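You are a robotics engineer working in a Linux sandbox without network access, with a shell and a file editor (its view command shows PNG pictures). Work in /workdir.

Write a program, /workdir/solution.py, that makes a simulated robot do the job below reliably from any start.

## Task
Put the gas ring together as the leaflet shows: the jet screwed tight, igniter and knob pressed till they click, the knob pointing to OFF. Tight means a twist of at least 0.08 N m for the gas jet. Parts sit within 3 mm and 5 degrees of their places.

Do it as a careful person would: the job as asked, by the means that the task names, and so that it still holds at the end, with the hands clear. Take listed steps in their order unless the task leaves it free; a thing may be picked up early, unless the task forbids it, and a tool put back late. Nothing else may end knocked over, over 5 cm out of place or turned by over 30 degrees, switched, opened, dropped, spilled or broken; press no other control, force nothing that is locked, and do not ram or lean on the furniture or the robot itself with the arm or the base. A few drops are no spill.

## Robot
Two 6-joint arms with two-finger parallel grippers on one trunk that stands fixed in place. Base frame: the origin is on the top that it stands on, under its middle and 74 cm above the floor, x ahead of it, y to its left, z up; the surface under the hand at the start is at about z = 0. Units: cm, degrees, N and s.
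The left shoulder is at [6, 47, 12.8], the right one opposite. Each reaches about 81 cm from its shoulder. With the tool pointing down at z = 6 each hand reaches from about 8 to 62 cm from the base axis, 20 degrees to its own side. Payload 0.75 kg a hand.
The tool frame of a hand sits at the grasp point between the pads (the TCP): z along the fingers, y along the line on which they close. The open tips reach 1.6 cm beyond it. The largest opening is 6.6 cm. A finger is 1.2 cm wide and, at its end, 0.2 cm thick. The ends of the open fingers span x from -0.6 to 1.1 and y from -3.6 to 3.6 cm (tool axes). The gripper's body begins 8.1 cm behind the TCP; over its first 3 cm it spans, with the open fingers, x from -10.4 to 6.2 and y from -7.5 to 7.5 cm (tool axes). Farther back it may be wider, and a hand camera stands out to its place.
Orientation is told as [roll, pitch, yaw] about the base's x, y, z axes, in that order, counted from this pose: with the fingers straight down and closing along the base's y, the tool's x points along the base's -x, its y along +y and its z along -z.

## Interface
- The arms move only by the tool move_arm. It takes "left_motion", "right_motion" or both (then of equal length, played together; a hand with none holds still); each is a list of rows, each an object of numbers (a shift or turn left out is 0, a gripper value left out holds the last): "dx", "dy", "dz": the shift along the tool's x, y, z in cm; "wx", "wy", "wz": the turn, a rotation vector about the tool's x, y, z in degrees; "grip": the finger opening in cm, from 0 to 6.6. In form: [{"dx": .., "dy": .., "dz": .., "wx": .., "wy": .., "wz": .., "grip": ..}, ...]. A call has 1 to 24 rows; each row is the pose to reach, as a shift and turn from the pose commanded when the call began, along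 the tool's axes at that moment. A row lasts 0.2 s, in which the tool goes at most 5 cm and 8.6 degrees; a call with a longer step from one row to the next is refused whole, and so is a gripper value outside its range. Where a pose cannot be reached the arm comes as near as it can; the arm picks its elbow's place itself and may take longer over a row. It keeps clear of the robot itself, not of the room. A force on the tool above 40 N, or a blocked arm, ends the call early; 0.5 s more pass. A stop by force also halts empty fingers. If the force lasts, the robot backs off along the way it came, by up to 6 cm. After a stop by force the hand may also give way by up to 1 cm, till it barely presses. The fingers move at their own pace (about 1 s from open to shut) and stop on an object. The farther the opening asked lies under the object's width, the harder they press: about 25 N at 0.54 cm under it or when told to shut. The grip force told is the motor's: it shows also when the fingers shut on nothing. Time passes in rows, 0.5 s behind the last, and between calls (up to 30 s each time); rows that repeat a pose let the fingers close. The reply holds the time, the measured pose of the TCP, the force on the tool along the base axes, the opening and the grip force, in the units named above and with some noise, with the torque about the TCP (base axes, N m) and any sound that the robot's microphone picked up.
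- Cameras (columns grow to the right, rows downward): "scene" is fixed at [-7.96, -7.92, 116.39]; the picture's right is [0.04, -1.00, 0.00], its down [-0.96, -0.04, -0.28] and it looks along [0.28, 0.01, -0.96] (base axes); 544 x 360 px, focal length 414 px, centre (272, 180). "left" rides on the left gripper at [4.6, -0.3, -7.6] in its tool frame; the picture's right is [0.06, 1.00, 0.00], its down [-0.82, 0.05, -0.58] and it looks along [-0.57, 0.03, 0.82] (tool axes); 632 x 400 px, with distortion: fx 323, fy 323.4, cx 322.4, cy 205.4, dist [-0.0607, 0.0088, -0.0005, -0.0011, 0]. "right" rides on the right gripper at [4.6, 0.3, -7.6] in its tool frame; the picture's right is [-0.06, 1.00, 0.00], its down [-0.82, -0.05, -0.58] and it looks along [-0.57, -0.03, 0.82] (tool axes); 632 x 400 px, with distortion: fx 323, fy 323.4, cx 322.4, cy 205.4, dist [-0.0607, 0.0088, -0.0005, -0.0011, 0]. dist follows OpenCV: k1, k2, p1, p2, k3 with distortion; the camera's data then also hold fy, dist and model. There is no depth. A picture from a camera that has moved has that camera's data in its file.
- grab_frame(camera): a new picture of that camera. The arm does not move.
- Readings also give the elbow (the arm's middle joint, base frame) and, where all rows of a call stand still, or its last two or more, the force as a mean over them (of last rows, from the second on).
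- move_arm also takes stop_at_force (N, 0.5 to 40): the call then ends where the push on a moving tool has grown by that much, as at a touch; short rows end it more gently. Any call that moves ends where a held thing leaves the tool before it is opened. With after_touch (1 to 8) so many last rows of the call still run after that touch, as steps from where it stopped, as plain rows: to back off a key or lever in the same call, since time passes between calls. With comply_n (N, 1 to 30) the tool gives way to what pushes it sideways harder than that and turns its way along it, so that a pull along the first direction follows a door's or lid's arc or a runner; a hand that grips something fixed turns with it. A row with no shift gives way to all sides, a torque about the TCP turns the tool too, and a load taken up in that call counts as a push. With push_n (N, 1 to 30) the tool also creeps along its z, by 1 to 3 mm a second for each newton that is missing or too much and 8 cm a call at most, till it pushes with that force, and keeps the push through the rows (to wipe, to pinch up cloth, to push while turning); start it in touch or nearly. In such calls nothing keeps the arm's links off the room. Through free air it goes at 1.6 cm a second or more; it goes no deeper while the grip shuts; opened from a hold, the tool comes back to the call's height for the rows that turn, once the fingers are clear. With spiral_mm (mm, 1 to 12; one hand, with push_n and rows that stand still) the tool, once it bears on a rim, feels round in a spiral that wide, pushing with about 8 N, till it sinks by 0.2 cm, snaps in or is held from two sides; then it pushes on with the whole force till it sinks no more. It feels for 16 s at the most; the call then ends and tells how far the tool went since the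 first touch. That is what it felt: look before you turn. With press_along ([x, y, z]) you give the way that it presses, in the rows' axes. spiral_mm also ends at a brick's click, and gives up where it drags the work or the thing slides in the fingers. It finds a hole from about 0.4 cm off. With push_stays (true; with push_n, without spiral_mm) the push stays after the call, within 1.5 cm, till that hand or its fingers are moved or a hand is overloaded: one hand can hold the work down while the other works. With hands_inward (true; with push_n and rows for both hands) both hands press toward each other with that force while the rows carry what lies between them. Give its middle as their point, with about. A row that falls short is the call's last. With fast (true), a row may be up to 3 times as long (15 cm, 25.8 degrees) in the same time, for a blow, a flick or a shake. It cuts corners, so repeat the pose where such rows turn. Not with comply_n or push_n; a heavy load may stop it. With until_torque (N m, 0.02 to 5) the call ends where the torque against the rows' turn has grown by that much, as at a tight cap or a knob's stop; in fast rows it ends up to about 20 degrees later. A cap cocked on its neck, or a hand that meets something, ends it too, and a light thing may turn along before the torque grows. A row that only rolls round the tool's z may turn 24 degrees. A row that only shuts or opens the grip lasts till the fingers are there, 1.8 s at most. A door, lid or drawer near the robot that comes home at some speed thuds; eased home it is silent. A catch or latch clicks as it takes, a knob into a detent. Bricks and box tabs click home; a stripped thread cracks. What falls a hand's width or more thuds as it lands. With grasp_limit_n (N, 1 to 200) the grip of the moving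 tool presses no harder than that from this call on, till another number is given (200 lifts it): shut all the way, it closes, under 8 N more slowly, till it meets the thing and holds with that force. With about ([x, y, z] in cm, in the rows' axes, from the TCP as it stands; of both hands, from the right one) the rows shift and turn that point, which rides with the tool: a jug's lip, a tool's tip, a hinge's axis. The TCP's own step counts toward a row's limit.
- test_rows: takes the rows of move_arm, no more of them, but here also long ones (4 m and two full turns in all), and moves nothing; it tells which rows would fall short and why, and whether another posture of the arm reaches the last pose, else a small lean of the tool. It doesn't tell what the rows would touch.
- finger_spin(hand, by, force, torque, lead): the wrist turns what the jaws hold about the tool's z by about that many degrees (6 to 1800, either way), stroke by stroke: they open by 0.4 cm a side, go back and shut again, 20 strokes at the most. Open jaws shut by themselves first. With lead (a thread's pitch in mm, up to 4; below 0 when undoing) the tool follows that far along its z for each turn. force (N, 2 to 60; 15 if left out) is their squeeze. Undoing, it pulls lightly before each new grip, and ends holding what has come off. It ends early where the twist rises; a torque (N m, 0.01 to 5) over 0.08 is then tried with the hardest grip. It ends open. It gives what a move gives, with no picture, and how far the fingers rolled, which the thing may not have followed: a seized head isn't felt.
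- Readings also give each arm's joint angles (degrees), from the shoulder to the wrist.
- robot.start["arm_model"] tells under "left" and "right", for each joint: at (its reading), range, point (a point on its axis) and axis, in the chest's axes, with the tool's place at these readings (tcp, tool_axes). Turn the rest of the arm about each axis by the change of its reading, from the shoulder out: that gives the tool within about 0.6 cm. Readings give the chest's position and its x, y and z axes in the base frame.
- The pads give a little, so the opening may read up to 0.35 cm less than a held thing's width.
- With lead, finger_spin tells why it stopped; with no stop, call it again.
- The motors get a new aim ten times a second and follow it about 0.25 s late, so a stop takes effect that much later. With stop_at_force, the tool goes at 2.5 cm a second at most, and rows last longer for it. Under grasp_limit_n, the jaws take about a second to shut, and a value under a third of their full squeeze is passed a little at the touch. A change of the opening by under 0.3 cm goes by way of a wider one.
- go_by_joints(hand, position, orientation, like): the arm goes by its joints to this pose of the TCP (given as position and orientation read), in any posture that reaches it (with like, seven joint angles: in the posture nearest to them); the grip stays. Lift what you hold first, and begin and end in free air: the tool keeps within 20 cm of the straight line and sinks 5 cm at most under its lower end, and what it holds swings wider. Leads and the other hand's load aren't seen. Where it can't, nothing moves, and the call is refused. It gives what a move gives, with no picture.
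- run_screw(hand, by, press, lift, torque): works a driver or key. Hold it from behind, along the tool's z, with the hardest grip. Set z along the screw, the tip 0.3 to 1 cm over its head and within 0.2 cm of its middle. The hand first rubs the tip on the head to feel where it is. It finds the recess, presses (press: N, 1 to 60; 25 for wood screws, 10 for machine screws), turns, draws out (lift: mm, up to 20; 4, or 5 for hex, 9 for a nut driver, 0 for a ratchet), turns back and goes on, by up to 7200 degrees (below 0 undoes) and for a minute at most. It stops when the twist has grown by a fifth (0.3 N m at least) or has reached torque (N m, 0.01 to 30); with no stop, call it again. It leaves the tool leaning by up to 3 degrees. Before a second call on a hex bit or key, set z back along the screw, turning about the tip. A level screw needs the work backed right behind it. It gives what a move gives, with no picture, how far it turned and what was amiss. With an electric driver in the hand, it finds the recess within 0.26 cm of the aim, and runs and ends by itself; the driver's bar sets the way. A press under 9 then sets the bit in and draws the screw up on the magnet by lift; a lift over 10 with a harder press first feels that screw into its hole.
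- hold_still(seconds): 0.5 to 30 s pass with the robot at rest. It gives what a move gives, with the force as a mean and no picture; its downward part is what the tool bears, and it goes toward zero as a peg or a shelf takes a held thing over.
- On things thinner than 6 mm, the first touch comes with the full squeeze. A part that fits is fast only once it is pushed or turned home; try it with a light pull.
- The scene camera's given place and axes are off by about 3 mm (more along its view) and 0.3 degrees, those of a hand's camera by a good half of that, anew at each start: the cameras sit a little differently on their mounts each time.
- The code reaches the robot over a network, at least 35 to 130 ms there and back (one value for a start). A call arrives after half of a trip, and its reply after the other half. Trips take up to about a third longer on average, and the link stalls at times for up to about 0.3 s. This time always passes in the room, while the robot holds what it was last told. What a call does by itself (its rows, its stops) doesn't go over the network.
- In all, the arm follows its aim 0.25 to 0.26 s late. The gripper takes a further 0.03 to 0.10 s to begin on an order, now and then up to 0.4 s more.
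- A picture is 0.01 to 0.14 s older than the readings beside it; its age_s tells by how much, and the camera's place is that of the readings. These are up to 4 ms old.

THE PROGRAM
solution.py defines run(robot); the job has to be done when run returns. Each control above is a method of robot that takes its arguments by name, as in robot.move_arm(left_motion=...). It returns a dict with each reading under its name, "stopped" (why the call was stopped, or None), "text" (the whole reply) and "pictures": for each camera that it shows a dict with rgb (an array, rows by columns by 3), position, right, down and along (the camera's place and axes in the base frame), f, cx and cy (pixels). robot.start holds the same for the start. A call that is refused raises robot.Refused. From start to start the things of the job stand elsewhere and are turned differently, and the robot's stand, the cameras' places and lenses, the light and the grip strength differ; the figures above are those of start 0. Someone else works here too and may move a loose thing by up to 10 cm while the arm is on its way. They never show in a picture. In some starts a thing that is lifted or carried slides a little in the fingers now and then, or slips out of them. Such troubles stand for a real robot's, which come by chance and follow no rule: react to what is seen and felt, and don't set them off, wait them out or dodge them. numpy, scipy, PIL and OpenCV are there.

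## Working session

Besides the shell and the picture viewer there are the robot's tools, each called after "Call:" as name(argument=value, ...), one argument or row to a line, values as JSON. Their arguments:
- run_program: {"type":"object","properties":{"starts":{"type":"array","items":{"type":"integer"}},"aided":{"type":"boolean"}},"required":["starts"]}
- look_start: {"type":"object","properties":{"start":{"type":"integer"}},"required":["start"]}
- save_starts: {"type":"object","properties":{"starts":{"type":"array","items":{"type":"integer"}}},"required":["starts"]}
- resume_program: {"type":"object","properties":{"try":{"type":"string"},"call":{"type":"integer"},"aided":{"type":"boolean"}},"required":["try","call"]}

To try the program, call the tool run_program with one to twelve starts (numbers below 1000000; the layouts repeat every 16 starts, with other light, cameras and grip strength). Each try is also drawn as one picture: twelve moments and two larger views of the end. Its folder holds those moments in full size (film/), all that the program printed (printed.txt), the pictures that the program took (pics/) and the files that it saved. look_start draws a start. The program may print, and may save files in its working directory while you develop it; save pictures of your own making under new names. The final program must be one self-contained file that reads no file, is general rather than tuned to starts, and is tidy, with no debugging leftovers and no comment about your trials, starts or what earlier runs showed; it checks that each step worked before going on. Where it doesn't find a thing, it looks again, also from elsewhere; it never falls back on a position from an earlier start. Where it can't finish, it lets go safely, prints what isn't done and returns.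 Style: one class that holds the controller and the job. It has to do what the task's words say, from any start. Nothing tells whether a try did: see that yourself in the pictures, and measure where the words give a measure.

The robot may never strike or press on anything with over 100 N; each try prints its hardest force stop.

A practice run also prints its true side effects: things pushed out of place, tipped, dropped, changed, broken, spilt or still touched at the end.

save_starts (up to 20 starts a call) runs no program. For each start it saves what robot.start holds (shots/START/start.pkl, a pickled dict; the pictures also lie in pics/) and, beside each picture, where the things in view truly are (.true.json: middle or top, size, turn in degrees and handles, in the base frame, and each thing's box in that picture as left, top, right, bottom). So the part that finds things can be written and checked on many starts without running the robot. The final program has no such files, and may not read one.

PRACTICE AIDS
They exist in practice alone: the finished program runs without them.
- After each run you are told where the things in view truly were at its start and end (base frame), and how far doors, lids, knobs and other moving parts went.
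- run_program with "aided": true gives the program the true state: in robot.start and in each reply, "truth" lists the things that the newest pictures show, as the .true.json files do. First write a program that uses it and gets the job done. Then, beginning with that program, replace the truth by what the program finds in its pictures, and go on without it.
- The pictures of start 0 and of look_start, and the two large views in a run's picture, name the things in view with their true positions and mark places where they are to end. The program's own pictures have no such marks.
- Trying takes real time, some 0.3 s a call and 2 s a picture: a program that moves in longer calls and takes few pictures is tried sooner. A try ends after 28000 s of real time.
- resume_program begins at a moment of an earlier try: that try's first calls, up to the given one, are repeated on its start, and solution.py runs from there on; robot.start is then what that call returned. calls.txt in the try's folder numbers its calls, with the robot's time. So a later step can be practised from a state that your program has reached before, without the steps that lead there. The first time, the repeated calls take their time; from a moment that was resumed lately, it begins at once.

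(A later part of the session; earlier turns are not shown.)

```bash
cd /workdir; cat src/a_geom.py src/b_kin.py src/c_models.py
```

```text
import itertools
import re
from types import SimpleNamespace as Record

import cv2
import numpy as np
from scipy.optimize import least_squares
from scipy.spatial import ConvexHull
from scipy.spatial.distance import cdist
from scipy.spatial.transform import Rotation

# ---------------------------------------------------------------- poses (4 x 4, cm)

EX, EY, EZ = np.eye(3)
TOOL_DOWN = np.diag([-1.0, 1.0, -1.0])


def unit(v):
    v = np.asarray(v, float)
    return v / np.maximum(np.linalg.norm(v, axis=-1, keepdims=True), 1e-12)


def pose(position=(0, 0, 0), axes=None):
    T = np.eye(4)
    T[:3, 3] = position
    if axes is not None:
        T[:3, :3] = axes
    return T


def rotation(vector):
    """Matrix of a rotation vector given in degrees."""
    return cv2.Rodrigues(np.radians(np.asarray(vector, float)))[0]


def rotation_vector(R):
    return Rotation.from_matrix(R[:3, :3]).as_rotvec(degrees=True)


def turned(axis, degrees):
    return pose(axes=rotation(np.asarray(axis) * degrees))


def on_table(place):
    """The pose of something that stands on the table at (x, y, turn)."""
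    return pose((place[0], place[1], 0), rotation(place[2] * EZ))


def inverse(T):
    return pose(-T[:3, :3].T @ T[:3, 3], T[:3, :3].T)


def apply(T, points):
    return np.asarray(points, float) @ T[:3, :3].T + T[:3, 3]


def shifted(T, shift):
    return pose(T[:3, 3] + shift, T[:3, :3])


def nudged(T, step):
    """T shifted by step[:3] and turned about its own origin by step[3:], both along the outer axes."""
    return pose(T[:3, 3] + step[:3], rotation(step[3:]) @ T[:3, :3])


def difference(A, B):
    """The step that nudges B onto A."""
    return np.r_[A[:3, 3] - B[:3, 3], rotation_vector(A[:3, :3] @ B[:3, :3].T)]


def swing(a, b):
    """Smallest rotation that takes the direction a to b."""
    cross = np.cross(unit(a), unit(b))
    if np.linalg.norm(cross) < 1e-9:
        return np.eye(3) if np.dot(a, b) > 0 else rotation(180 * EX)
    return rotation(unit(cross) * angle_between(a, b))


def angle_between(a, b):
    return float(np.degrees(np.arccos(np.clip(unit(a) @ unit(b), -1, 1))))


def wrap(degrees, period=360):
    return (degrees + period / 2) % period - period / 2


def heading(v):
    return float(np.degrees(np.arctan2(v[1], v[0])))


def tool_axes(roll_pitch_yaw):
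    return Rotation.from_euler("xyz", roll_pitch_yaw, degrees=True).as_matrix() @ TOOL_DOWN


# ---------------------------------------------------------------- cameras


def make_view(picture):
    """A picture with its lens and its pose T (x right, y down, z along the view)."""
    axes = np.array([picture["right"], picture["down"], picture["along"]], float).T
    u, _, vt = np.linalg.svd(axes)
    lens = np.array([[picture["f"], 0, picture["cx"]], [0, picture.get("fy", picture["f"]), picture["cy"]], [0, 0, 1.0]])
    rgb = np.asarray(picture["rgb"])[..., :3].astype(np.float32)
    return Record(T=pose(picture["position"], u @ vt), lens=lens, rgb=rgb, free=np.ones(rgb.shape[:2], np.float32),
                  dist=np.array(picture.get("dist", np.zeros(5)), float), slopes={})


def to_pixels(view, points):
    """Pixels of points given in the camera's frame; points far outside the view are sent off the picture."""
    z = np.maximum(points[..., 2], 1e-3)
    x, y = points[..., 0] / z, points[..., 1] / z
    k1, k2, p1, p2, k3 = view.dist
    r2 = np.minimum(x * x + y * y, 3.0)
    radial = 1 + r2 * (k1 + r2 * (k2 + r2 * k3))
    x, y = x * radial + 2 * p1 * x * y + p2 * (r2 + 2 * x * x), y * radial + p1 * (r2 + 2 * y * y) + 2 * p2 * x * y
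    uv = np.stack([view.lens[0, 0] * x + view.lens[0, 2], view.lens[1, 1] * y + view.lens[1, 2]], -1)
    return np.where(((points[..., 2] > 0.5) & (r2 < 3.0))[..., None], uv, -1e4)


def project(view, points):
    return to_pixels(view, apply(inverse(view.T), points))


def camera_rays(view, pixels):
    flat = cv2.undistortPoints(np.asarray(pixels, float).reshape(-1, 1, 2), view.lens, view.dist)[:, 0]
    return unit(np.c_[flat, np.ones(len(flat))])


def on_level(view, pixels, z):
    """Where the rays through these pixels meet the level z."""
    rays = camera_rays(view, pixels) @ view.T[:3, :3].T
    return view.T[:3, 3] + rays * ((z - view.T[2, 3]) / np.minimum(rays[:, 2], -1e-3))[:, None]


def sample(image, pixels):
    """Bilinear values at pixels (any shape, last axis u, v); zero off the picture."""
    pixels = np.asarray(pixels, np.float32)
    flat = pixels.reshape(-1, 2)
    count = len(flat)
    width = min(max(count, 1), 4096)
    padded = np.zeros((max(-(-count // width), 1) * width, 2), np.float32)
    padded[:count] = flat
    values = cv2.remap(image, padded.reshape(-1, width, 2), None, cv2.INTER_LINEAR)
    return values.reshape(len(padded), -1)[:count].reshape(pixels.shape[:-1] + image.shape[2:])


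# ---------------------------------------------------------------- solids


def lathe(colour, profile, at=(0, 0), rims=None, outlined=True):
    """Solid of revolution about a vertical axis; profile runs from the bottom round the outside to the top.
    rims lists the profile's corners that make edges worth matching (all, if left out)."""
    profile = np.array(profile, float)
    rims = [i for i in (range(len(profile)) if rims is None else rims) if profile[i, 0] > 0]
    at, (radius, top), bottom = np.array([at[0], at[1], 0.0]), profile.max(0), profile[:, 1].min()
    return Record(colour=colour, profile=profile, at=at, rims=rims, outlined=outlined, faces=None,
                  low=at + (-radius, -radius, bottom), high=at + (radius, radius, top))


def block(colour, corners, lines=()):
    """Convex solid round these corners; lines are its edges worth matching."""
    corners = np.array(corners, float)
    planes = np.unique(ConvexHull(corners).equations.round(7), axis=0)
    return Record(colour=colour, profile=None, corners=corners, faces=(planes[:, :3], -planes[:, 3]),
                  lines=np.array(lines, float).reshape(-1, 2, 3), low=corners.min(0), high=corners.max(0))


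def prism(colour, outline, low, high, T=np.eye(4)):
    """Block over a convex outline, with all its edges, at the pose T."""
    lines = loop(outline, low) + loop(outline, high) + [((*p, low), (*p, high)) for p in outline]
    return block(colour, apply(T, upright(outline, low, high)), apply(T, lines))


def upright(outline, low, high):
    return [(x, y, z) for z in (low, high) for x, y in outline]


def loop(outline, z):
    return [((*a, z), (*b, z)) for a, b in zip(outline, outline[1:] + outline[:1])]


def rectangle(x0, x1, y0, y1):
    return [(x0, y0), (x1, y0), (x1, y1), (x0, y1)]


def cast(solids, origin, rays):
    """Distance to the first surface along each ray, and the number of the solid met (-1 for none)."""
    nearest, which = np.full(len(rays), np.inf), np.full(len(rays), -1)
    with np.errstate(all="ignore"):
        for number, solid in enumerate(solids):
            if solid.faces is not None:
                normals, offsets = solid.faces
                speed = rays @ normals.T
                t = (offsets - normals @ origin) / speed
                enter, leave = np.where(speed < 0, t, -np.inf).max(1), np.where(speed > 0, t, np.inf).min(1)
                t = np.where((enter < leave) & (enter > 0), enter, np.inf)
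            else:
                (r0, z0), (r1, z1) = solid.profile.T, np.roll(solid.profile, -1, 0).T
                z1 = np.where(np.abs(z1 - z0) < 1e-3, z0 + 1e-3, z1)
                slope, o = (r1 - r0) / (z1 - z0), origin - solid.at
                start, growth = r0 + slope * (o[2] - z0), rays[:, 2:] * slope
                a = np.sum(rays[:, :2] ** 2, 1)[:, None] - growth ** 2
                b = (rays[:, :2] @ o[:2])[:, None] - start * growth
                root = np.sqrt(b * b - a * (o[:2] @ o[:2] - start ** 2))
                t = np.stack([(-b - root) / a, (-b + root) / a])
                share = (o[2] + t * rays[:, 2:] - z0) / (z1 - z0)
                t = np.where((share >= 0) & (share <= 1) & (t > 0) & (r0 + r1 > 0), t, np.inf).min((0, 2))
            which = np.where(t < nearest, number, which)
            nearest = np.minimum(t, nearest)
    return nearest, which


def first_hit(things, eye, rays):
    """Distance along each ray to the first of these things (solids, pose)."""
    return np.min([cast(solids, apply(inverse(T), eye), rays @ T[:3, :3])[0] for solids, T in things], 0)


def edge_candidates(solids, eye, spacing):
    """Points and directions along all creases and outlines of the solids, as seen from eye."""
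    points, tangents, lines = [], [], []
    for solid in solids:
        if solid.faces is not None:
            lines += list(solid.lines)
            continue
        for r, z in solid.profile[solid.rims]:
            a = np.linspace(0, 2 * np.pi, int(np.clip(2 * np.pi * r / spacing, 12, 90)), endpoint=False)
            points.append(solid.at + np.c_[r * np.cos(a), r * np.sin(a), np.full(len(a), z)])
            tangents.append(np.c_[-np.sin(a), np.cos(a), np.zeros(len(a))])
        o = eye - solid.at
        for (r0, z0), (r1, z1) in zip(solid.profile, np.roll(solid.profile, -1, 0)):
            if solid.outlined and z1 - z0 > 0.25 and r0 + r1 > 0:
                cosine = (r0 + (r1 - r0) / (z1 - z0) * (o[2] - z0)) / max(np.hypot(o[0], o[1]), 1e-6)
                if abs(cosine) < 1:
                    for a in np.arctan2(o[1], o[0]) + np.array([1, -1]) * np.arccos(cosine):
                        way = np.array([np.cos(a), np.sin(a), 0])
                        lines.append((solid.at + r0 * way + z0 * EZ, solid.at + r1 * way + z1 * EZ))
    for a, b in lines:
        count = int(np.clip(np.linalg.norm(b - a) / spacing, 1, 30))
        points.append(a + np.outer((np.arange(count) + 0.5) / count, b - a))
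        tangents.append(np.tile(unit(b - a), (count, 1)))
    return np.vstack(points), np.vstack(tangents)


def visible_edges(solids, view, in_camera, spacing=4.0, hiders=()):
    """Edge points of a thing (pose in_camera) that the view shows, with the picture's normal at each and the
    colours on its two sides ("" for a background that is not black). hiders are (solids, pose in the camera) of other things."""
    back = inverse(in_camera)
    eye = back[:3, 3]
    pixel = max(np.linalg.norm(eye), 6.0) / view.lens[0, 0]
    points, tangents = edge_candidates(solids, eye, spacing * pixel)
    uv = to_pixels(view, apply(in_camera, points))
    along = to_pixels(view, apply(in_camera, points + 0.01 * tangents)) - uv
    keep = (sample(view.free, uv) > 0.99) & (np.linalg.norm(along, axis=1) > 0.002 / pixel)
    points, uv, along = points[keep], uv[keep], unit(along[keep])
    normals = np.c_[along[:, 1], -along[:, 0]]
    if not len(points):
        return Record(points=points, normals=normals, behind=np.array([], str), ahead=np.array([], str), open=np.zeros(0, bool))
    rays = camera_rays(view, np.vstack([uv + step * normals for step in (-0.15, 0.15, -1.2, 1.2)]))
    depth, which = (v.reshape(4, -1) for v in cast(solids, eye, rays @ back[:3, :3].T))
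    distance = np.linalg.norm(points - eye, axis=1)
    keep = depth[:2].min(0) > distance - 0.25 - 4 * pixel
    keep &= np.abs(depth[:2] - distance).min(0) < 0.35 + 4 * pixel
    colours, backdrop = np.array([solid.colour for solid in solids] + [""], object)[which[2:]], np.full((2, len(points)), np.inf)
    for other, where in hiders:
        frame = inverse(where)
        far, met = (v.reshape(2, -1) for v in cast(other, frame[:3, 3], rays[2 * len(points):] @ frame[:3, :3].T))
        keep &= far.min(0) > distance
        shows = (which[2:] < 0) & (far < backdrop)
        colours[shows] = np.array(["black" if solid.colour == "black" else "" for solid in other], object)[met[shows]]
        backdrop = np.minimum(far, backdrop)
    with np.errstate(invalid="ignore"):
        step = ~(np.abs(depth[0] - depth[1]) < 0.3)
    return Record(points=points[keep], normals=normals[keep], behind=colours[0, keep], ahead=colours[1, keep],
                  open=step[keep])


# ---------------------------------------------------------------- the arms

HANDS = ("left", "right")
SIDE = {"left": 1.0, "right": -1.0}
OTHER = {"left": "right", "right": "left"}
HOVER, CRUISE = 4.0, 7.5
WIDE = 6.6
PARKED = (35, 41, 22)
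UPPER_ARM, FOREARM, HAND_LENGTH = np.array([6.0, 0.0, 30.0]), 30.0, 19.97
JOINT_LOW = np.array([-175.0, -104, 2, -175, -105, -175])
JOINT_HIGH = np.array([175.0, 70, 178, 175, 126, 175])


def shoulder(hand):
    return np.array([6.0, 47.0 * SIDE[hand], 12.8])


def arm_frames(hand, q):
    """Frames of the upper arm, the forearm, the rolled forearm, the wrist and the tool at the six joint angles q."""
    s = -SIDE[hand]
    upper = pose(shoulder(hand)) @ turned(EZ, s * q[0]) @ turned(EY, q[1])
    fore = upper @ pose(UPPER_ARM) @ turned(EY, q[2])
    rolled = fore @ pose(FOREARM * EZ) @ turned(EZ, s * q[3])
    wrist = rolled @ turned(EY, q[4])
    return upper, fore, rolled, wrist, wrist @ turned(EZ, s * q[5]) @ pose(HAND_LENGTH * EZ)


def forward(hand, q):
    return arm_frames(hand, q)[-1]


def joints_for(hand, T):
    """Joint angles (elbow up, wrist not flipped) for a tool pose, or None beyond the arm's length."""
    s = -SIDE[hand]
    w = T[:3, 3] - HAND_LENGTH * T[:3, 2] - shoulder(hand)
    upper, span = np.linalg.norm(UPPER_ARM), np.linalg.norm(w)
    if not 2 < span < upper + FOREARM - 0.05:
        return None
    crank = np.degrees(np.arctan2(UPPER_ARM[0], UPPER_ARM[2]))
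    at_shoulder = np.degrees(np.arccos((span ** 2 + upper ** 2 - FOREARM ** 2) / (2 * span * upper)))
    bend = np.degrees(np.arccos((span ** 2 - upper ** 2 - FOREARM ** 2) / (2 * upper * FOREARM)))
    q1, q2, q3 = heading(w), heading([w[2], np.hypot(w[0], w[1])]) - at_shoulder - crank, bend + crank
    M = (rotation(q1 * EZ) @ rotation((q2 + q3) * EY)).T @ T[:3, :3]
    q5 = np.degrees(np.arccos(np.clip(M[2, 2], -1, 1)))
    return np.array([s * q1, q2, q3, s * heading(M[:2, 2]), q5, s * heading([-M[2, 0], M[2, 1]])])


def friction_band(hand, q):
    """Middle and half width of the band in which each joint rests beside its command (degrees):
    gravity pulls it off, and friction grows with that load."""
    upper, fore, rolled, wrist, tool = arm_frames(hand, q)
    outward, hang = np.cross(upper[:3, 1], EZ), np.cross(EZ, tool[:3, 2] - 0.25 * tool[:3, 0])
    elbow = 0.55 * fore[:3, 2] @ outward + 0.25 * tool[:3, 2] @ outward
    sag = np.array([0, 0.9 * np.sin(np.radians(q[1] + 11.3)) + 0.8 * elbow, elbow,
                    -0.55 * SIDE[hand] * hang @ rolled[:3, 2], 0.55 * hang @ wrist[:3, 1], 0])
    return sag, np.array([0.18, 0.25, 0.2, 0.18, 0.17, 0.2]) + 0.5 * np.abs(sag)


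def jacobian(hand, q, point=(0, 0, 0)):
    """The step (cm, degrees) of a point of the tool for one degree of each joint."""
    T = forward(hand, q) @ pose(point)
    return np.array([difference(forward(hand, q + d) @ pose(point), T) for d in 0.01 * np.eye(6)]).T / 0.01


# ---------------------------------------------------------------- shapes of the hand and of the parts (cm)

CAMERA_MOUNT = {"left": pose((4.67, -0.27, -7.62), rotation((-28.12, -26.45, 83.61))),
                "right": pose((4.65, 0.27, -7.60), rotation((-26.90, -28.55, 90.18)))}


def finger_solids(width, knuckles=False):
    solids = []
    for side in (1, -1):
        c = np.array([(0.85, -0.01, 1.6), (-0.146, -0.01, 1.6), (0.85, 0.15, 1.6), (-0.146, 0.15, 1.6),
                      (-3.106, 0.82, -6.5), (1.946, 2.684, -4.0), (-3.1, 2.7, -6.5), (1.9, 0.6, -4.0)])
        c = (c + (0, width / 2, 0)) * (1, side, 1)
        solids.append(block("black", c, [c[[0, 1]], c[[0, 2]], (c[1], (c[1] + 3 * c[4]) / 4), (c[2], (2 * c[2] + 3 * c[5]) / 5)]))
        if knuckles:
            corners = [(x, side * (width / 2 + y), z) for x, z, inner in ((2.5, -4.3, 0.4), (3.3, -5.4, 0.4), (3.3, -7.5, 0.6),
                                                                           (-3.1, -6.4, 0.81), (-3.1, -7.5, 0.9), (1.5, -3.6, 0.55))
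                       for y in (inner, 4.2)]
            solids.append(block("black", corners, []))
    return solids


# The base's frame: on the table under the middle of the well, x away from the knob.
DECK, WELL_FLOOR, STUB_TOP, SOCKET_TOP, SPINDLE_TOP = 6.0, 4.57, 6.28, 5.36, 7.5
SOCKET_X, SPINDLE_X, FOOT = -3.69, -12.5, 8.2
BASE_OUTLINE = rectangle(-15.5, 10.5, -11.5, 11.5)


def base_solids():
    def arc(x, y, start):
        return [(x + 1.12 * np.cos(a), y + 1.12 * np.sin(a)) for a in np.radians(start + np.arange(0, 91, 30))]

    back, front = arc(9.29, -10.33, 270) + arc(9.29, 10.33, 0), arc(-14.36, 10.33, 90) + arc(-14.36, -10.33, 180)
    mark = rectangle(-10.41, -9.86, -0.12, 0.12)
    decks = (back + [(7.2, 11.45), (7.2, -11.45)], front + [(-7.2, 11.45), (-7.2, -11.45)],
             rectangle(-7.2, 7.2, 7.2, 11.45), rectangle(-7.2, 7.2, -11.45, -7.2))
    return [
        block("white", upright(back + front, 0, WELL_FLOOR), loop(back + front, DECK)),
        lathe("white", [(7.09, WELL_FLOOR), (10.2, WELL_FLOOR), (10.2, DECK), (7.08, DECK)], rims=[0, 3], outlined=False),
        *(block("white", upright(deck, WELL_FLOOR, DECK), []) for deck in decks),
        lathe("steel", [(0, WELL_FLOOR), (1.09, WELL_FLOOR), (1.09, 5.47), (0, 5.47)]),
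        lathe("brass", [(0, 5.47), (0.37, 5.47), (0.37, 6.2), (0.29, STUB_TOP), (0, STUB_TOP)]),
        lathe("brass", [(0.38, WELL_FLOOR), (0.585, WELL_FLOOR), (0.585, SOCKET_TOP), (0.38, SOCKET_TOP)], (SOCKET_X, 0), [0, 1, 2]),
        lathe("brass", [(0, DECK), (0.81, DECK), (0.81, 6.06), (0.295, 6.06), (0.295, 7.44), (0.175, 7.56), (0, 7.56)],
              (SPINDLE_X, 0), [1, 2, 4, 5]),
        block("red", upright(mark, DECK, DECK + 0.002), loop(mark, DECK + 0.002)),
        *(lathe("black", [(0.626, DECK), (0.993, DECK), (0.993, 6.5), (0.626, 6.5)], (x, y))
          for x in (FOOT, -FOOT) for y in (FOOT, -FOOT))]


BASE = base_solids()


def support_solids():
    fin = [(8.57, 1.92), (8.57, 3.8), (8.0, 4.48), (3.8, 4.48), (3.8, 4.0), (6.2, 1.92)]
    solids = []
    for T in (turned(EZ, quarter) for quarter in (0, 90, 180, 270)):
        solids += [prism("black", rectangle(7.8, 8.58, -8.58, 8.58), 1.76, 2.53, T),
                   prism("black", fin, -0.28, 0.28, T @ turned(EX, 90)),
                   lathe("black", [(0, 0), (0.52, 0), (0.52, 1.76), (0, 1.76)], apply(T, (FOOT, FOOT, 0))[:2], [1])]
    return solids


def spot(colour, radius, z, at=(0, 0)):
    return lathe(colour, [(0, z), (radius, z), (radius, z + 0.002), (0, z + 0.002)], at, [2])


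POINTER = rectangle(0.3, 1.66, -0.137, 0.137)
SHAPES = {
    "gas jet": [lathe("brass", [(0, 0), (0.83, 0), (0.83, 1.22), (0.62, 1.22), (0.3, 1.66), (0, 1.66)], rims=[1, 2, 4]),
                lathe("black", [(0, -0.002), (0.38, -0.002), (0.38, 0), (0, 0)], rims=[1])],
    "drip bowl": [lathe("black", [(1.7, 0), (5.85, 0), (6.9, 1.5), (7.59, 1.5), (7.59, 1.63), (6.74, 1.63), (5.71, 0.13),
                                  (1.9, 0.13), (1.9, 1.6), (1.7, 1.6)], rims=[3, 4, 5, 6, 8]),
                  spot("hole", 0.8, 0.13, (SOCKET_X, 0))],
    "igniter": [lathe("white", [(0, 0.7), (0.5, 0.7), (0.5, 2.75), (0.4, 2.85), (0, 2.85)], rims=[1, 2]),
                lathe("steel", [(0, 0), (0.31, 0), (0.31, 0.7), (0, 0.7)], rims=[1]),
                lathe("steel", [(0, 2.85), (0.105, 2.85), (0.105, 3.36), (0, 3.36)], rims=[2])],
    "burner body": [lathe("steel", [(1.16, 0), (1.6, 0), (1.6, 2.21), (3.0, 2.21), (3.0, 2.79), (2.3, 2.79), (2.3, 3.2),
                                    (2.02, 3.38), (2.02, 2.79), (1.16, 2.79)])],
    "flame crown": [lathe("brass", [(2.425, 0), (3.0, 0), (3.0, 1.22), (2.425, 1.22)])],
    "burner cover": [lathe("black", [(0, 0), (2.3, 0), (2.3, 0.65), (2.985, 0.65), (2.985, 1.17), (2.7, 1.4), (0, 1.4)], rims=[1, 3, 4])],
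    "pan support": support_solids(),
    "control knob": [lathe("black", [(0, 0), (1.885, 0), (1.885, 0.46), (1.76, 0.66), (0, 0.66)], rims=[1, 2]),
                     lathe("black", [(0, 0.66), (0.7, 0.66), (0.7, 1.55), (0, 1.55)], rims=[], outlined=False),
                     prism("black", rectangle(-1.73, 1.73, -0.445, 0.445), 0.66, 2.3),
                     block("white", upright(POINTER, 2.3, 2.302), loop(POINTER, 2.302))]}


def hold(point, width, opening, yaws=range(0, 360, 15), tilts=range(-70, 71, 5), pad=(0.35, 1.05), cost=0.0):
    """A way to grip a part: the point of it between the pads, its width there, how far the fingers open, the tool's turns
    and tilts on the part, and the tool's x and z at that point. tools are the tool's poses in the part's frame."""
    angles, pad = list(itertools.product(yaws, tilts)), np.array([pad[0], 0, pad[1]])
    tools = np.array([pose(point, rotation(yaw * EZ) @ rotation(tilt * EY) @ TOOL_DOWN) @ pose(-pad) for yaw, tilt in angles])
    return Record(point=point, width=width, opening=opening, angles=angles, tools=tools, pad=pad, cost=cost)


ANY_TURN, ANY_TILT = range(0, 360, 15), range(-175, 181, 5)
SPINNING = hold((0, 0, 0.8), 1.66, 3.4, tilts=(0,), pad=(0, 1.05))
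# In the leaflet's order. seat: the part's place in the base's frame; turns: the turns about its axis that it may have there;
# entry: how far above its seat the part first meets something; home: how far above its rest it surely has gone in.
PARTS = {
    "gas jet": Record(seat=(0, 0, 5.62), turns=ANY_TURN, entry=0.7, home=0.15,
                      holds=[SPINNING, hold((0, 0, 0.8), 1.66, 3.4, tilts=ANY_TILT, cost=0.7),
                             hold((0, 0, 0.7), 1.66, 3.4, tilts=ANY_TILT, pad=(0.35, 1.25), cost=1.2)]),
    "drip bowl": Record(seat=(0, 0, WELL_FLOOR), turns=(0,), entry=1.45, home=0.5, holds=[hold((0, 0, 1.15), 4.0, 5.6)]),
    "igniter": Record(seat=(SOCKET_X, 0, SOCKET_TOP - 0.7), turns=ANY_TURN, entry=0.7, home=0.25,
                      holds=[hold((0, 0, 2.2), 1.0, 2.8), hold((0, 0, 2.1), 1.0, 2.8, pad=(0.35, 1.42), cost=0.5)]),
    "burner body": Record(seat=(0, 0, WELL_FLOOR), turns=ANY_TURN, entry=1.6, home=0.6, holds=[hold((0, 0, 2.7), 6.0, 6.6)]),
    "flame crown": Record(seat=(0, 0, 7.43), turns=ANY_TURN, entry=0.6, home=0.33, holds=[hold((0, 0, 0.9), 6.0, 6.6)]),
    "burner cover": Record(seat=(0, 0, 8.05), turns=ANY_TURN, entry=0.65, home=0.4, holds=[hold((0, 0, 1.1), 5.97, 6.6)]),
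    "pan support": Record(seat=(0, 0, DECK + 0.12), turns=(0, 90, 180, 270), entry=0.4, home=0.2,
                          holds=[hold(apply(turned(EZ, a), (6.2, 0, 3.55)), 4.77, 6.2, (a + 90, a + 270), range(-15, 16, 5))
                                 for a in (0, 90, 180, 270)]),
    "control knob": Record(seat=(SPINDLE_X, 0, 6.2), turns=(0,), entry=1.35, home=0.25,
                           holds=[hold((0, 0, 1.4), 1.4, 3.2, (0, 180), range(-30, 31, 5)),
                                  hold((0, 0, 1.55), 1.4, 3.2, (0, 180), (-50, -45, -40, -35, 35, 40, 45, 50), cost=1.0)])}


def skin(solids, spacing):
    """Points all over the solids of revolution, and along the edges of the blocks."""
    def along(a, b):
        return np.linspace(a, b, int(np.linalg.norm(b - a) / spacing) + 2)

    points = []
    for solid in solids:
        if solid.faces is not None:
            points += [along(a, b) for a, b in solid.lines]
            continue
        for r, z in np.vstack([along(a, b)[1:] for a, b in zip(solid.profile, np.roll(solid.profile, -1, 0))]):
            a = np.linspace(0, 2 * np.pi, int(2 * np.pi * r / spacing) + 1, endpoint=False)
            points.append(solid.at + np.c_[r * np.cos(a), r * np.sin(a), np.full(len(a), z)])
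    return np.vstack(points)


JET, BOWL, IGNITER, BODY, CROWN, COVER, SUPPORT, KNOB = PARTS
for _name, _part in PARTS.items():
    _part.solids = SHAPES[_name]
    _part.height = max(solid.high[2] for solid in _part.solids)
    _part.radius = max(solid.high[0] for solid in _part.solids)
    _part.middle = _part.height / 2 * EZ
    _part.round = len(_part.turns) > 4
    _part.skin = skin(_part.solids, 0.08 + 0.04 * _part.radius)
    _part.spheres = np.insert(skin(_part.solids, 0.5 + 0.2 * _part.radius), 3, 0.1, axis=1)

# The tilts at which each part can rest.
RESTS = {"gas jet": (0, 90, 143, 180), "drip bowl": (0,), "igniter": (0, 90), "burner body": (0, 57, 180), "flame crown": (0,),
         "burner cover": (0,), "pan support": (0,), "control knob": (0,)}
# The tilts at which a fallen part may be set down on its way back to upright, the best first.
DETOURS = {JET: (0, 20, 90), IGNITER: (0, 90), BODY: (0, 57)}
# Further grips that serve only to take a part to a better place.
DETOUR_HOLDS = {IGNITER: [hold((0, 0, 1.8), 1.0, 2.8, tilts=range(-125, 126, 5), pad=(0.35, 1.25))],
                KNOB: [hold((0, 0, 1.6), 3.46, 5.2, (90, 270), range(-30, 31, 5), cost=2.0)]}
# How far above its seat a part rests before it is screwed or pressed home.
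LOOSE = {JET: 0.38, IGNITER: 0.1, KNOB: 0.1}
CLICKING = (IGNITER, KNOB)
# The wrist's stroke and the length of the jet's thread in degrees, and the twist (N m) that a tight jet withstands.
STROKE, THREAD, TIGHT = 288, 1080, 0.09
# The part that guides another into its seat.
GUIDES = {BODY: BOWL, CROWN: BODY, COVER: CROWN}
# What tells how a part is turned: bright points on it, and dark ones beside them.
MARKS = {"drip bowl": ([(SOCKET_X + x, y, 0.13) for x, y in rectangle(-0.35, 0.35, -0.35, 0.35)],
                       [(SOCKET_X + x, y, 0.13) for x, y in rectangle(-0.5, 0.5, -1.2, 1.2)]),
         "control knob": ([(x, 0, 2.3) for x in (0.6, 0.9, 1.2, 1.5)], [(-x, 0, 2.3) for x in (0.6, 0.9, 1.2, 1.5)])}
```

```bash
cd /workdir; cat src/d_vision.py src/d_world.py src/d_xfind.py
```

```text
# ---------------------------------------------------------------- matching edges


def tones(rgb):
    """Log brightness, yellowness and redness."""
    r, g, b = np.moveaxis(np.log(rgb + 6), -1, 0)
    return (r + g + b) / 3, g - b, r - g


def ramp(value, low, high):
    return np.clip((value - low) / (high - low), 0, 1)


def edge_profiles(view, uv, edges, reach):
    """Strength of a fitting edge at whole-pixel steps (-reach .. reach) along the normal of each edge point."""
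    steps = np.arange(-reach - 2, reach + 3.0)
    line = uv[:, None] + edges.normals[:, None] * steps[:, None]
    across = 0.8 * edges.normals[:, None, ::-1] * [1, -1]
    rgb = (sample(view.rgb, line - across) + sample(view.rgb, line) + sample(view.rgb, line + across)) / 3
    free = sample(view.free, line) > 0.99
    strength = np.linalg.norm(rgb[:, 3:-1] - rgb[:, 1:-3], axis=2)
    light, yellow, red = (tone[:, :-4] - tone[:, 4:] for tone in tones(rgb))
    gate = np.ones_like(strength)
    for colour, change in (("black", -2.5 * light), ("brass", 3 * yellow), ("red", 3 * red)):
        sign = ((edges.behind == colour).astype(float) - (edges.ahead == colour))[:, None]
        gate = np.where(sign != 0, ramp(sign * change, 0.1, 0.7), gate)
    faint = edges.open & (edges.behind == "black") & (edges.ahead == "black")
    gain = np.where(faint, 7, 3) / (rgb.mean((1, 2)) + 40)
    return strength, gate * (free[:, :-4] & free[:, 4:]) * np.tanh(gain[:, None] * strength)


def find_edges(view, uv, edges, reach):
    """For each edge point the offset of the best edge along its normal, and how clear that edge is (0 to 1)."""
    strength, score = edge_profiles(view, uv, edges, reach + 1)
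    before, here, after = strength[:, :-2], strength[:, 1:-1], strength[:, 2:]
    steps = np.arange(-reach, reach + 1.0)
    score = score[:, 1:-1] * ((here >= before) & (here > after))
    best = np.argmax(score * np.exp(-0.7 * (steps / reach) ** 2), 1)
    rows = np.arange(len(uv))
    a, b, c = before[rows, best], here[rows, best], after[rows, best]
    return steps[best] + np.clip(0.5 * (a - c) / np.minimum(a - 2 * b + c, -1e-6), -0.5, 0.5), score[rows, best]


def trust(edges):
    """Outlines between two colours count fully, creases within one colour little."""
    return np.where(edges.behind != edges.ahead, 1.0, np.where(edges.open, 0.35, 0.15))


def fit_edges(sights, start, prior, reaches=(8, 5, 3, 2), spacing=4.0):
    """Fits parameters to the pictures. Each sight is (view, solids, parameters -> pose in the camera, hiders);
    prior(parameters) gives further residuals in standard deviations.
    Returns the parameters, their covariance, and for each sight the share and count of its outline that is matched."""
    x = np.array(start, float)
    for reach in reaches:
        found = []
        for view, solids, place, hiders in sights:
            edges = visible_edges(solids, view, place(x), spacing, hiders)
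            uv = to_pixels(view, apply(place(x), edges.points))
            offset, score = find_edges(view, uv, edges, reach)
            found.append(Record(view=view, place=place, edges=edges, score=score, aim=uv + offset[:, None] * edges.normals))

        def misses(p):
            return [np.sum((to_pixels(f.view, apply(f.place(p), f.edges.points)) - f.aim) * f.edges.normals, 1) for f in found]

        weight = np.concatenate([f.score * trust(f.edges) for f in found]) / EDGE_NOISE ** 2
        for scale in (0.5 * reach, 0.3 * reach, 0.22 * reach):
            now, extra = np.concatenate(misses(x)), prior(x)
            slope = np.array([np.r_[np.concatenate(misses(x + d)) - now, prior(x + d) - extra] for d in 1e-3 * np.eye(len(x))]).T / 1e-3
            w = np.r_[weight * (2.0 / reach) / (1 + (now / scale) ** 2) ** 2, np.ones(len(extra))]
            information = slope.T @ (slope * w[:, None]) + 1e-6 * np.eye(len(x))
            x = x - np.linalg.solve(information, slope.T @ (w * np.r_[now, extra]))
    shares = []
    for f, miss in zip(found, misses(x)):
        outline = trust(f.edges) == 1
        matched = outline & (np.abs(miss) < 1.0) & (f.score > 0.12)
        weight = trust(f.edges)
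        quality = weight @ (np.exp(-miss ** 2) * ramp(f.score, 0.05, 0.35)) / (weight.sum() + 4)
        shares.append(Record(share=matched.sum() / max(outline.sum(), 1), count=int(matched.sum()), quality=quality))
    return x, np.linalg.inv(information), shares


EDGE_NOISE = 0.8


def tone_slopes(view, blur):
    if blur not in view.slopes:
        tone = np.dstack(tones(cv2.GaussianBlur(view.rgb, (0, 0), blur))).astype(np.float32)
        clear = cv2.erode(view.free, np.ones((2 * int(1.5 * blur + 1) + 1,) * 2, np.uint8))[..., None]
        view.slopes[blur] = [cv2.Sobel(tone, cv2.CV_32F, *way, scale=blur / 3.2) * clear for way in ((1, 0), (0, 1))]
    return view.slopes[blur]


def search_shift(view, solids, in_camera, radius, step=2.0, hiders=(), spacing=7.0):
    """Slides a thing's outline over the picture. Returns its score (0 to 1) and its pose at the best place."""
    edges = visible_edges(solids, view, in_camera, spacing, hiders)
    use = trust(edges) > 0.2
    if use.sum() < 6:
        return 0.0, in_camera
    grid = np.arange(-int(radius / step), int(radius / step) + 1) * step
    shifts = np.array([(u, v) for u in grid for v in grid if np.hypot(u, v) <= radius + 1e-6])
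    where = to_pixels(view, apply(in_camera, edges.points[use]))[:, None] + shifts
    along_u, along_v = (sample(slope, where) for slope in tone_slopes(view, 0.6 * step))
    normals = edges.normals[use]
    rise = along_u * normals[:, 0, None, None] + along_v * normals[:, 1, None, None]
    response = np.sqrt(rise ** 2 @ np.array([1.0, 6.0, 6.0]))
    for colour, change in (("black", 0.6 * rise[..., 0]), ("brass", -0.8 * rise[..., 1]), ("red", -rise[..., 2])):
        sign = ((edges.behind[use] == colour).astype(float) - (edges.ahead[use] == colour))[:, None]
        response = np.where(sign != 0, np.maximum(sign * change, 0), response)
    weight = trust(edges)[use]
    scores = weight @ np.tanh(3.5 * response) / weight.sum()
    best = int(np.argmax(scores))
    middle = np.median(where[:, len(shifts) // 2], 0)
    a, b = camera_rays(view, [middle, middle + shifts[best]])
    return float(scores[best]), pose(axes=swing(a, b)) @ in_camera


# ---------------------------------------------------------------- room and clearance

ROOMY = 1.5


def distance_to(solid, points):
    """Distance of points from a solid; below zero inside."""
    if solid.faces is not None:
        return (points @ solid.faces[0].T - solid.faces[1]).max(1)
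    local = points - solid.at
    p = np.c_[np.hypot(local[:, 0], local[:, 1]), local[:, 2]][:, None] - solid.profile
    side = np.roll(solid.profile, -1, 0) - solid.profile
    along = np.clip(np.sum(p * side, 2) / np.sum(side * side, 1), 0, 1)
    distance = np.linalg.norm(p - along[..., None] * side, axis=2).min(1)
    crossed = ((p[..., 1] > 0) != (p[..., 1] > side[:, 1])) & (p[..., 0] < p[..., 1] * side[:, 0] / (side[:, 1] + 1e-12))
    return np.where(crossed.sum(1) % 2, -distance, distance)


def clearance(spheres, obstacles):
    """Least gap (ROOMY at most) between spheres (x, y, z, radius) and obstacles (solids, pose)."""
    least, reach = ROOMY, spheres[:, 3:] + ROOMY
    for solids, T in obstacles:
        local = (spheres[:, :3] - T[:3, 3]) @ T[:3, :3]
        low, high = np.array([s.low for s in solids]), np.array([s.high for s in solids])
        near = np.flatnonzero(np.all((local + reach > low.min(0)) & (local - reach < high.max(0)), 1))
        if len(near):
            touches = np.all(((local + reach)[near, None] > low) & ((local - reach)[near, None] < high), 2)
            for number in np.flatnonzero(touches.any(0)):
                some = near[touches[:, number]]
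                least = min(least, (distance_to(solids[number], local[some]) - spheres[some, 3]).min())
    return least


def moved(T, spheres):
    return np.c_[apply(T, spheres[:, :3]), spheres[:, 3]]


HAND_BODY = np.array([(x, y, -9.8, 2.7) for x in (-1.7, 1.7) for y in (-6, -3, 0, 3, 6)]
                     + [(5.3, y, -8.3, 2.0) for y in (-0.6, 0.6)] + [(-9, y, -12.2, 3.6) for y in (-1, 1)]
                     + [(-5, 0, -12.5, 2.8), (0, 0, -14, 4.0), (0, 0, -19.5, 4.3)])
FINGER = np.array([(x0 + (x1 - x0) * u, y0 + (y1 - y0) * v, z, radius)
                   for z, x0, x1, y0, y1, radius in ((1.55, -0.15, 0.85, 0.05, 0.15, 0.05), (1.0, -0.35, 0.95, 0.05, 0.4, 0.05),
                                                     (0.3, -0.6, 1.1, 0.1, 0.7, 0.05), (-0.6, -0.9, 1.25, 0.2, 1.1, 0.1),
                                                     (-1.7, -1.3, 1.45, 0.3, 1.6, 0.2), (-2.9, -1.7, 1.7, 0.5, 2.1, 0.3),
                                                     (-4.2, -2.2, 2.3, 0.7, 2.5, 0.5), (-5.6, -2.6, 2.7, 1.0, 2.3, 0.9))
                   for u in (0, 0.5, 1) for v in (0, 1)])


def finger_spheres(width):
    one = FINGER + (0, width / 2, 0, 0)
    return np.vstack([one, one * (1, -1, 1, 1)])


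def arm_spheres(hand, q, carried):
    """Spheres that fill the arm and its hand; carried are further ones that ride on the tool."""
    upper, fore, _, _, tool = arm_frames(hand, q)
    links = [(*apply(upper, (x, 0, z)), 4.6) for x, z in ((0, 12), (0, 18), (0, 24), (0, 29.5), (6, 30))]
    links += [(*apply(fore, (0, 0, z)), 4.3) for z in (6, 12, 18, 24)]
    return np.vstack([links, moved(tool, np.vstack([HAND_BODY, carried]))])


def blank(view, mask, spheres):
    """Clears the mask where the picture shows these spheres."""
    spheres = moved(inverse(view.T), spheres)
    for pixel, (x, y, depth, radius) in zip(to_pixels(view, spheres[:, :3]), spheres):
        if depth > radius:
            size = view.lens[0, 0] * (radius + 0.5) * np.linalg.norm((x, y, depth)) / depth ** 2
            cv2.circle(mask, tuple(map(int, pixel)), int(size), 0, -1)


def joint_strain(q):
    """How awkward a posture is: 0 for an easy one, infinite for one that the arm cannot hold."""
    if q is None:
        return np.inf
    room = np.minimum(q - JOINT_LOW, JOINT_HIGH - q)
    if room.min() < 3 or q[2] < 26 or q[4] < 14 or abs(q[3]) > 110:
        return np.inf
    return float(np.sum(ramp(12 - room, 0, 9) ** 2) + 2 * ramp(50 - q[2], 0, 24) ** 2 + ramp(40 - q[4], 0, 26) ** 2
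                 + 0.3 * (q[3] / 60) ** 2 + 0.15 * (q[5] / 120) ** 2)


TABLE = [block("wood", upright(rectangle(-60, 140, -140, 140), -30, 0))]
BOARD_TOP = 1.0
BOARD_HALF = np.array([15.0, 12.5])
BOARD = [prism("blue", rectangle(-BOARD_HALF[0], BOARD_HALF[0], -BOARD_HALF[1], BOARD_HALF[1]), 0, BOARD_TOP)]
HOLDER = [lathe("blue", [(0.35, BOARD_TOP), (1.05, BOARD_TOP), (1.05, 2.0), (0.35, 2.0)], (-9.3, 0))]
LEAFLET = [block("paper", [(x, y, z) for x, z in ((-9.65, 0), (9.65, 0), (0, 26.5)) for y in (-25, 25)])]
LEAFLET_ON_BASE = pose((24.2, 0, 0))
WALL = [block("wall", upright(rectangle(-100, 150, 0, 40), 0, 120))]
MAST = [lathe("robot", [(0, 0), (6, 0), (6, 12), (5, 16), (5, 70), (0, 70)])]
PEDESTALS = [lathe("robot", [(0, 0), (10.5, 0), (10.5, 7), (6.5, 12), (5.5, 17), (0, 17)], shoulder(hand)[:2]) for hand in HANDS]
KEEP_OUT = [lathe("robot", [(0, -2), (11.5, -2), (11.5, 9.4), (0, 9.4)], shoulder(hand)[:2]) for hand in HANDS]


def own_room(hand, q, width):
    """How far the hand is from the space round the pedestals into which the robot will not move it."""
    half = np.array([(0.3, width / 2, 1.2, 0.1), (2.0, width / 2 + 1.9, -4.8, 0.4), (-1.6, width / 2 + 1.6, -4.6, 0.7), (-0.4, 1.5, -12.8, 5.1)])
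    return clearance(moved(forward(hand, q), np.vstack([half, half * (1, -1, 1, 1)])), [(KEEP_OUT, np.eye(4))])


# ---------------------------------------------------------------- spotting things on the table

GRID = 0.25
PLAN = np.stack(np.meshgrid(np.arange(0, 68, GRID), np.arange(-72, 82, GRID), indexing="ij"), -1)


def from_above(view, mask, z):
    """The picture laid onto the level z of PLAN, and where that holds."""
    points = np.dstack([PLAN, np.full(PLAN.shape[:2], z)])
    pixels, ray = project(view, points), points - view.T[:3, 3]
    distance = np.linalg.norm(ray, axis=2)
    rgb = cv2.GaussianBlur(view.rgb, (0, 0), float(np.clip(0.08 * view.lens[0, 0] / abs(ray[0, 0, 2]), 0.5, 3)))
    return sample(rgb, pixels), (sample(mask, pixels) > 0.99) & (distance < 56) & (ray[..., 2] < -0.45 * distance)


def likeness(view, rgb, colour):
    """A measure that is greater on things of that colour than on the table or on a board."""
    light, yellow, red = np.array(tones(rgb)) - view.grey[:, None, None]
    return {"black": -2.5 * light, "brass": 5 * (yellow - 0.7 * red), "white": 2.5 * light - 4 * np.hypot(yellow, red),
            "steel": 0.6 * light - 6 * np.hypot(yellow, red), "blue": -4 * (yellow + red)}[colour]


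def blueness(views, z):
    """The level z of PLAN, from 1 on a board to -1 on wood; 0 where it is grey or no picture shows it."""
    total, count = np.zeros((2, *PLAN.shape[:2]), np.float32)
    for view in views:
        rgb, valid = from_above(view, view.table, z)
        total += valid * np.clip(likeness(view, rgb, "blue"), -1, 1)
        count += valid
    return total / np.maximum(count, 1)


def spot_boards(blue):
    """Poses of the board-sized blue rectangles."""
    blue, boards, middle = blue.copy(), [], np.array(blue.shape[::-1]) / 2
    while True:
        found = []
        for turn in range(-90, 90, 2):
            warp = cv2.getRotationMatrix2D(middle, -turn, 1)
            warp[:, 2] += 350 - middle
            mean = cv2.blur(cv2.warpAffine(blue, warp, (700, 700)), tuple(int(size) for size in 2 * BOARD_HALF[::-1] / GRID))
            _, score, _, pixel = cv2.minMaxLoc(mean)
            found.append((score, *(PLAN[0, 0] + GRID * (cv2.invertAffineTransform(warp) @ (*pixel, 1))[::-1]), turn))
        score, *place = max(found)
        if score < 0.25:
            return boards
        boards.append(on_table(place))
        blue[np.all(np.abs((PLAN - place[:2]) @ boards[-1][:2, :2]) < BOARD_HALF + 1, 2)] = -1


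def wood_ends(blue):
    """The y at which the table ends on the left, as far as the pictures show it."""
    far = blue[PLAN[:, 0, 0] > 20][:, PLAN[0, :, 1] > 50]
    evidence = np.sum(far < -0.6, 0) - 2 * np.sum((np.abs(far) < 0.4) & (far != 0), 0)
    return 50 + GRID * float(np.argmax(np.cumsum(evidence)))


def contrast_peaks(measure, valid, pairs, count=3):
    """Places on PLAN where the measure is greater at the first than at the second point of the pairs, as (score, x, y)."""
    rows, columns = (np.flatnonzero(valid.any(axis)) for axis in (1, 0))
    if not len(rows):
        return []
    box = slice(rows[0], rows[-1] + 1), slice(columns[0], columns[-1] + 1)
    steps = np.round(np.asarray(pairs) / GRID).astype(int)
    margin, (height, width) = np.abs(steps).max(), valid[box].shape
    padded = np.pad(np.where(valid, measure, np.nan)[box].astype(np.float32), margin, constant_values=np.nan)
    total, seen = np.zeros((2, height, width), np.float32)
    for pair in steps + margin:
        inner, outer = (padded[i:i + height, j:j + width] for i, j in pair)
        step = np.tanh(inner - outer)
        total += np.nan_to_num(step)
        seen += ~np.isnan(step)
    score = cv2.GaussianBlur(total / np.maximum(seen, 0.75 * len(pairs)), (0, 0), 0.8)
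    i, j = np.nonzero((score > 0.3) & (score == cv2.dilate(score, np.ones((9, 9), np.uint8))))
    return sorted(zip(score[i, j], *PLAN[box][i, j].T), reverse=True)[:count]


def ring_pairs(inner, outer, count=12):
    return [(inner * way, outer * way) for way in (rotation(a * EZ)[:2, 0] for a in np.arange(count) * 360 / count)]


def frame_pairs(turn):
    return [(apply(turned(EZ, turn + quarter), [(FOOT, y, 0), (FOOT + out, y, 0)])[:, :2])
            for quarter in (0, 90, 180, 270) for y, out in ((-6, -1.3), (-3, 1.3), (3, -1.3), (6, 1.3))]


# How each part shows from above: its colour, the height of what shows, and for each turn pairs of points on and beside it.
SIGNS = {"gas jet": ("brass", 0.8, {0: ring_pairs(0.4, 1.7)}),
         "drip bowl": ("black", 1.2, {0: ring_pairs(6.3, 8.8, 16)}),
         "igniter": ("white", 1.2, {0: ring_pairs(0.1, 1.3)}),
         "burner body": ("steel", 2.4, {0: ring_pairs(1.8, 4.4)}),
         "flame crown": ("brass", 0.9, {0: ring_pairs(2.7, 4.1) + ring_pairs(2.7, 1.2, 6)}),
         "burner cover": ("black", 1.0, {0: ring_pairs(2.1, 4.1)}),
         "pan support": ("black", 2.2, {turn: frame_pairs(turn) for turn in range(0, 90, 5)}),
         "control knob": ("black", 0.8, {0: ring_pairs(1.1, 3.0)})}


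def spot_part(name, view, mask, level=BOARD_TOP / 2):
    """Places where the part may lie on that level, the likeliest first."""
    colour, height, patterns = SIGNS[name]
    rgb, valid = from_above(view, mask, level + height)
    measure, spots = likeness(view, rgb, colour), []
    for score, x, y, turn in sorted(((*peak, turn) for turn, pairs in patterns.items()
                                     for peak in contrast_peaks(measure, valid, pairs)), reverse=True):
        if all(np.hypot(*(spot.point[:2] - (x, y))) > 1.5 for spot in spots):
            spots.append(Record(score=float(score), point=np.array([x, y, level + height]), turn=turn, view=view))
    return spots[:3]


def relief(things, point, reach):
    """A function that gives the height of these things under points up to reach from point."""
    steps, eye = np.linspace(-reach, reach, 100), np.array([point[0], point[1], 1e3])
    rays = unit(np.stack([*np.meshgrid(steps, steps, indexing="ij"), np.full((100, 100), -1e3)], -1).reshape(-1, 3))
    near = [(solids, T) for solids, T in things if clearance(np.array([(*point[:2], 2, 1.5 * reach + 4)]), [(solids, T)]) < 0]
    heights = (1e3 + rays[:, 2] * first_hit(near, eye, rays)).reshape(100, 100)
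    return lambda points: heights[tuple(np.clip((points[:, :2] - eye[:2]) * 49.5 / reach + 50, 0, 99).astype(int).T)]


def resting(name, axes, point, ground):
    """The pose in which a part with these axes comes to rest over point. Where its middle overhangs an edge, it leans."""
    part = PARTS[name]

    def dropped(lean):
        T = pose((*point[:2], 0), rotation(lean) @ axes) @ pose(-part.middle)
        points = apply(T, part.skin)
        rise = ground(points) - points[:, 2]
        return rise.max(), shifted(T, rise.max() * EZ), points[rise > rise.max() - 0.1].mean(0)

    overhang = np.cross(EZ, point - dropped(0 * EZ)[2])
    leans = range(0, 29 if np.linalg.norm(overhang) > 0.25 * part.radius and np.ptp(ground(apply(dropped(0 * EZ)[1], part.skin))) > 0.2 else 1)
    return min((dropped(lean * unit(overhang)) for lean in leans), key=lambda option: option[0])[1]


def rests_about(name, axes, point, ground):
    """The different ways in which a part with these axes can rest near point."""
    poses = []
    for shift in ((0, 0, 0), (0.7, 0, 0), (-0.7, 0, 0), (0, 0.7, 0), (0, -0.7, 0)):
        T = resting(name, axes, point + shift, ground)
        if all(np.linalg.norm(difference(T, other)[2:] / (0.3, 6, 6, 6)) > 1 for other in poses):
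            poses.append(T)
    return poses


def marked_turns(name, T, view):
    """The two turns about the part's axis at which its mark stands out most."""
    turns = np.arange(0, 360, 4.0)
    bright, dark = (np.array([sample(view.rgb, project(view, apply(T @ turned(EZ, turn), points))).mean() for turn in turns])
                    for points in MARKS[name])
    contrast = cv2.GaussianBlur(np.tile(np.log((bright + 20) / (dark + 20)), 3), (0, 0), 1.0)[len(turns):-len(turns), 0]
    first = turns[np.argmax(contrast)]
    return first, turns[np.argmax(contrast - 9 * (np.abs(wrap(turns - first)) < 40))]


def tilt_of(T):
    return angle_between(T[:3, 2], EZ)
```

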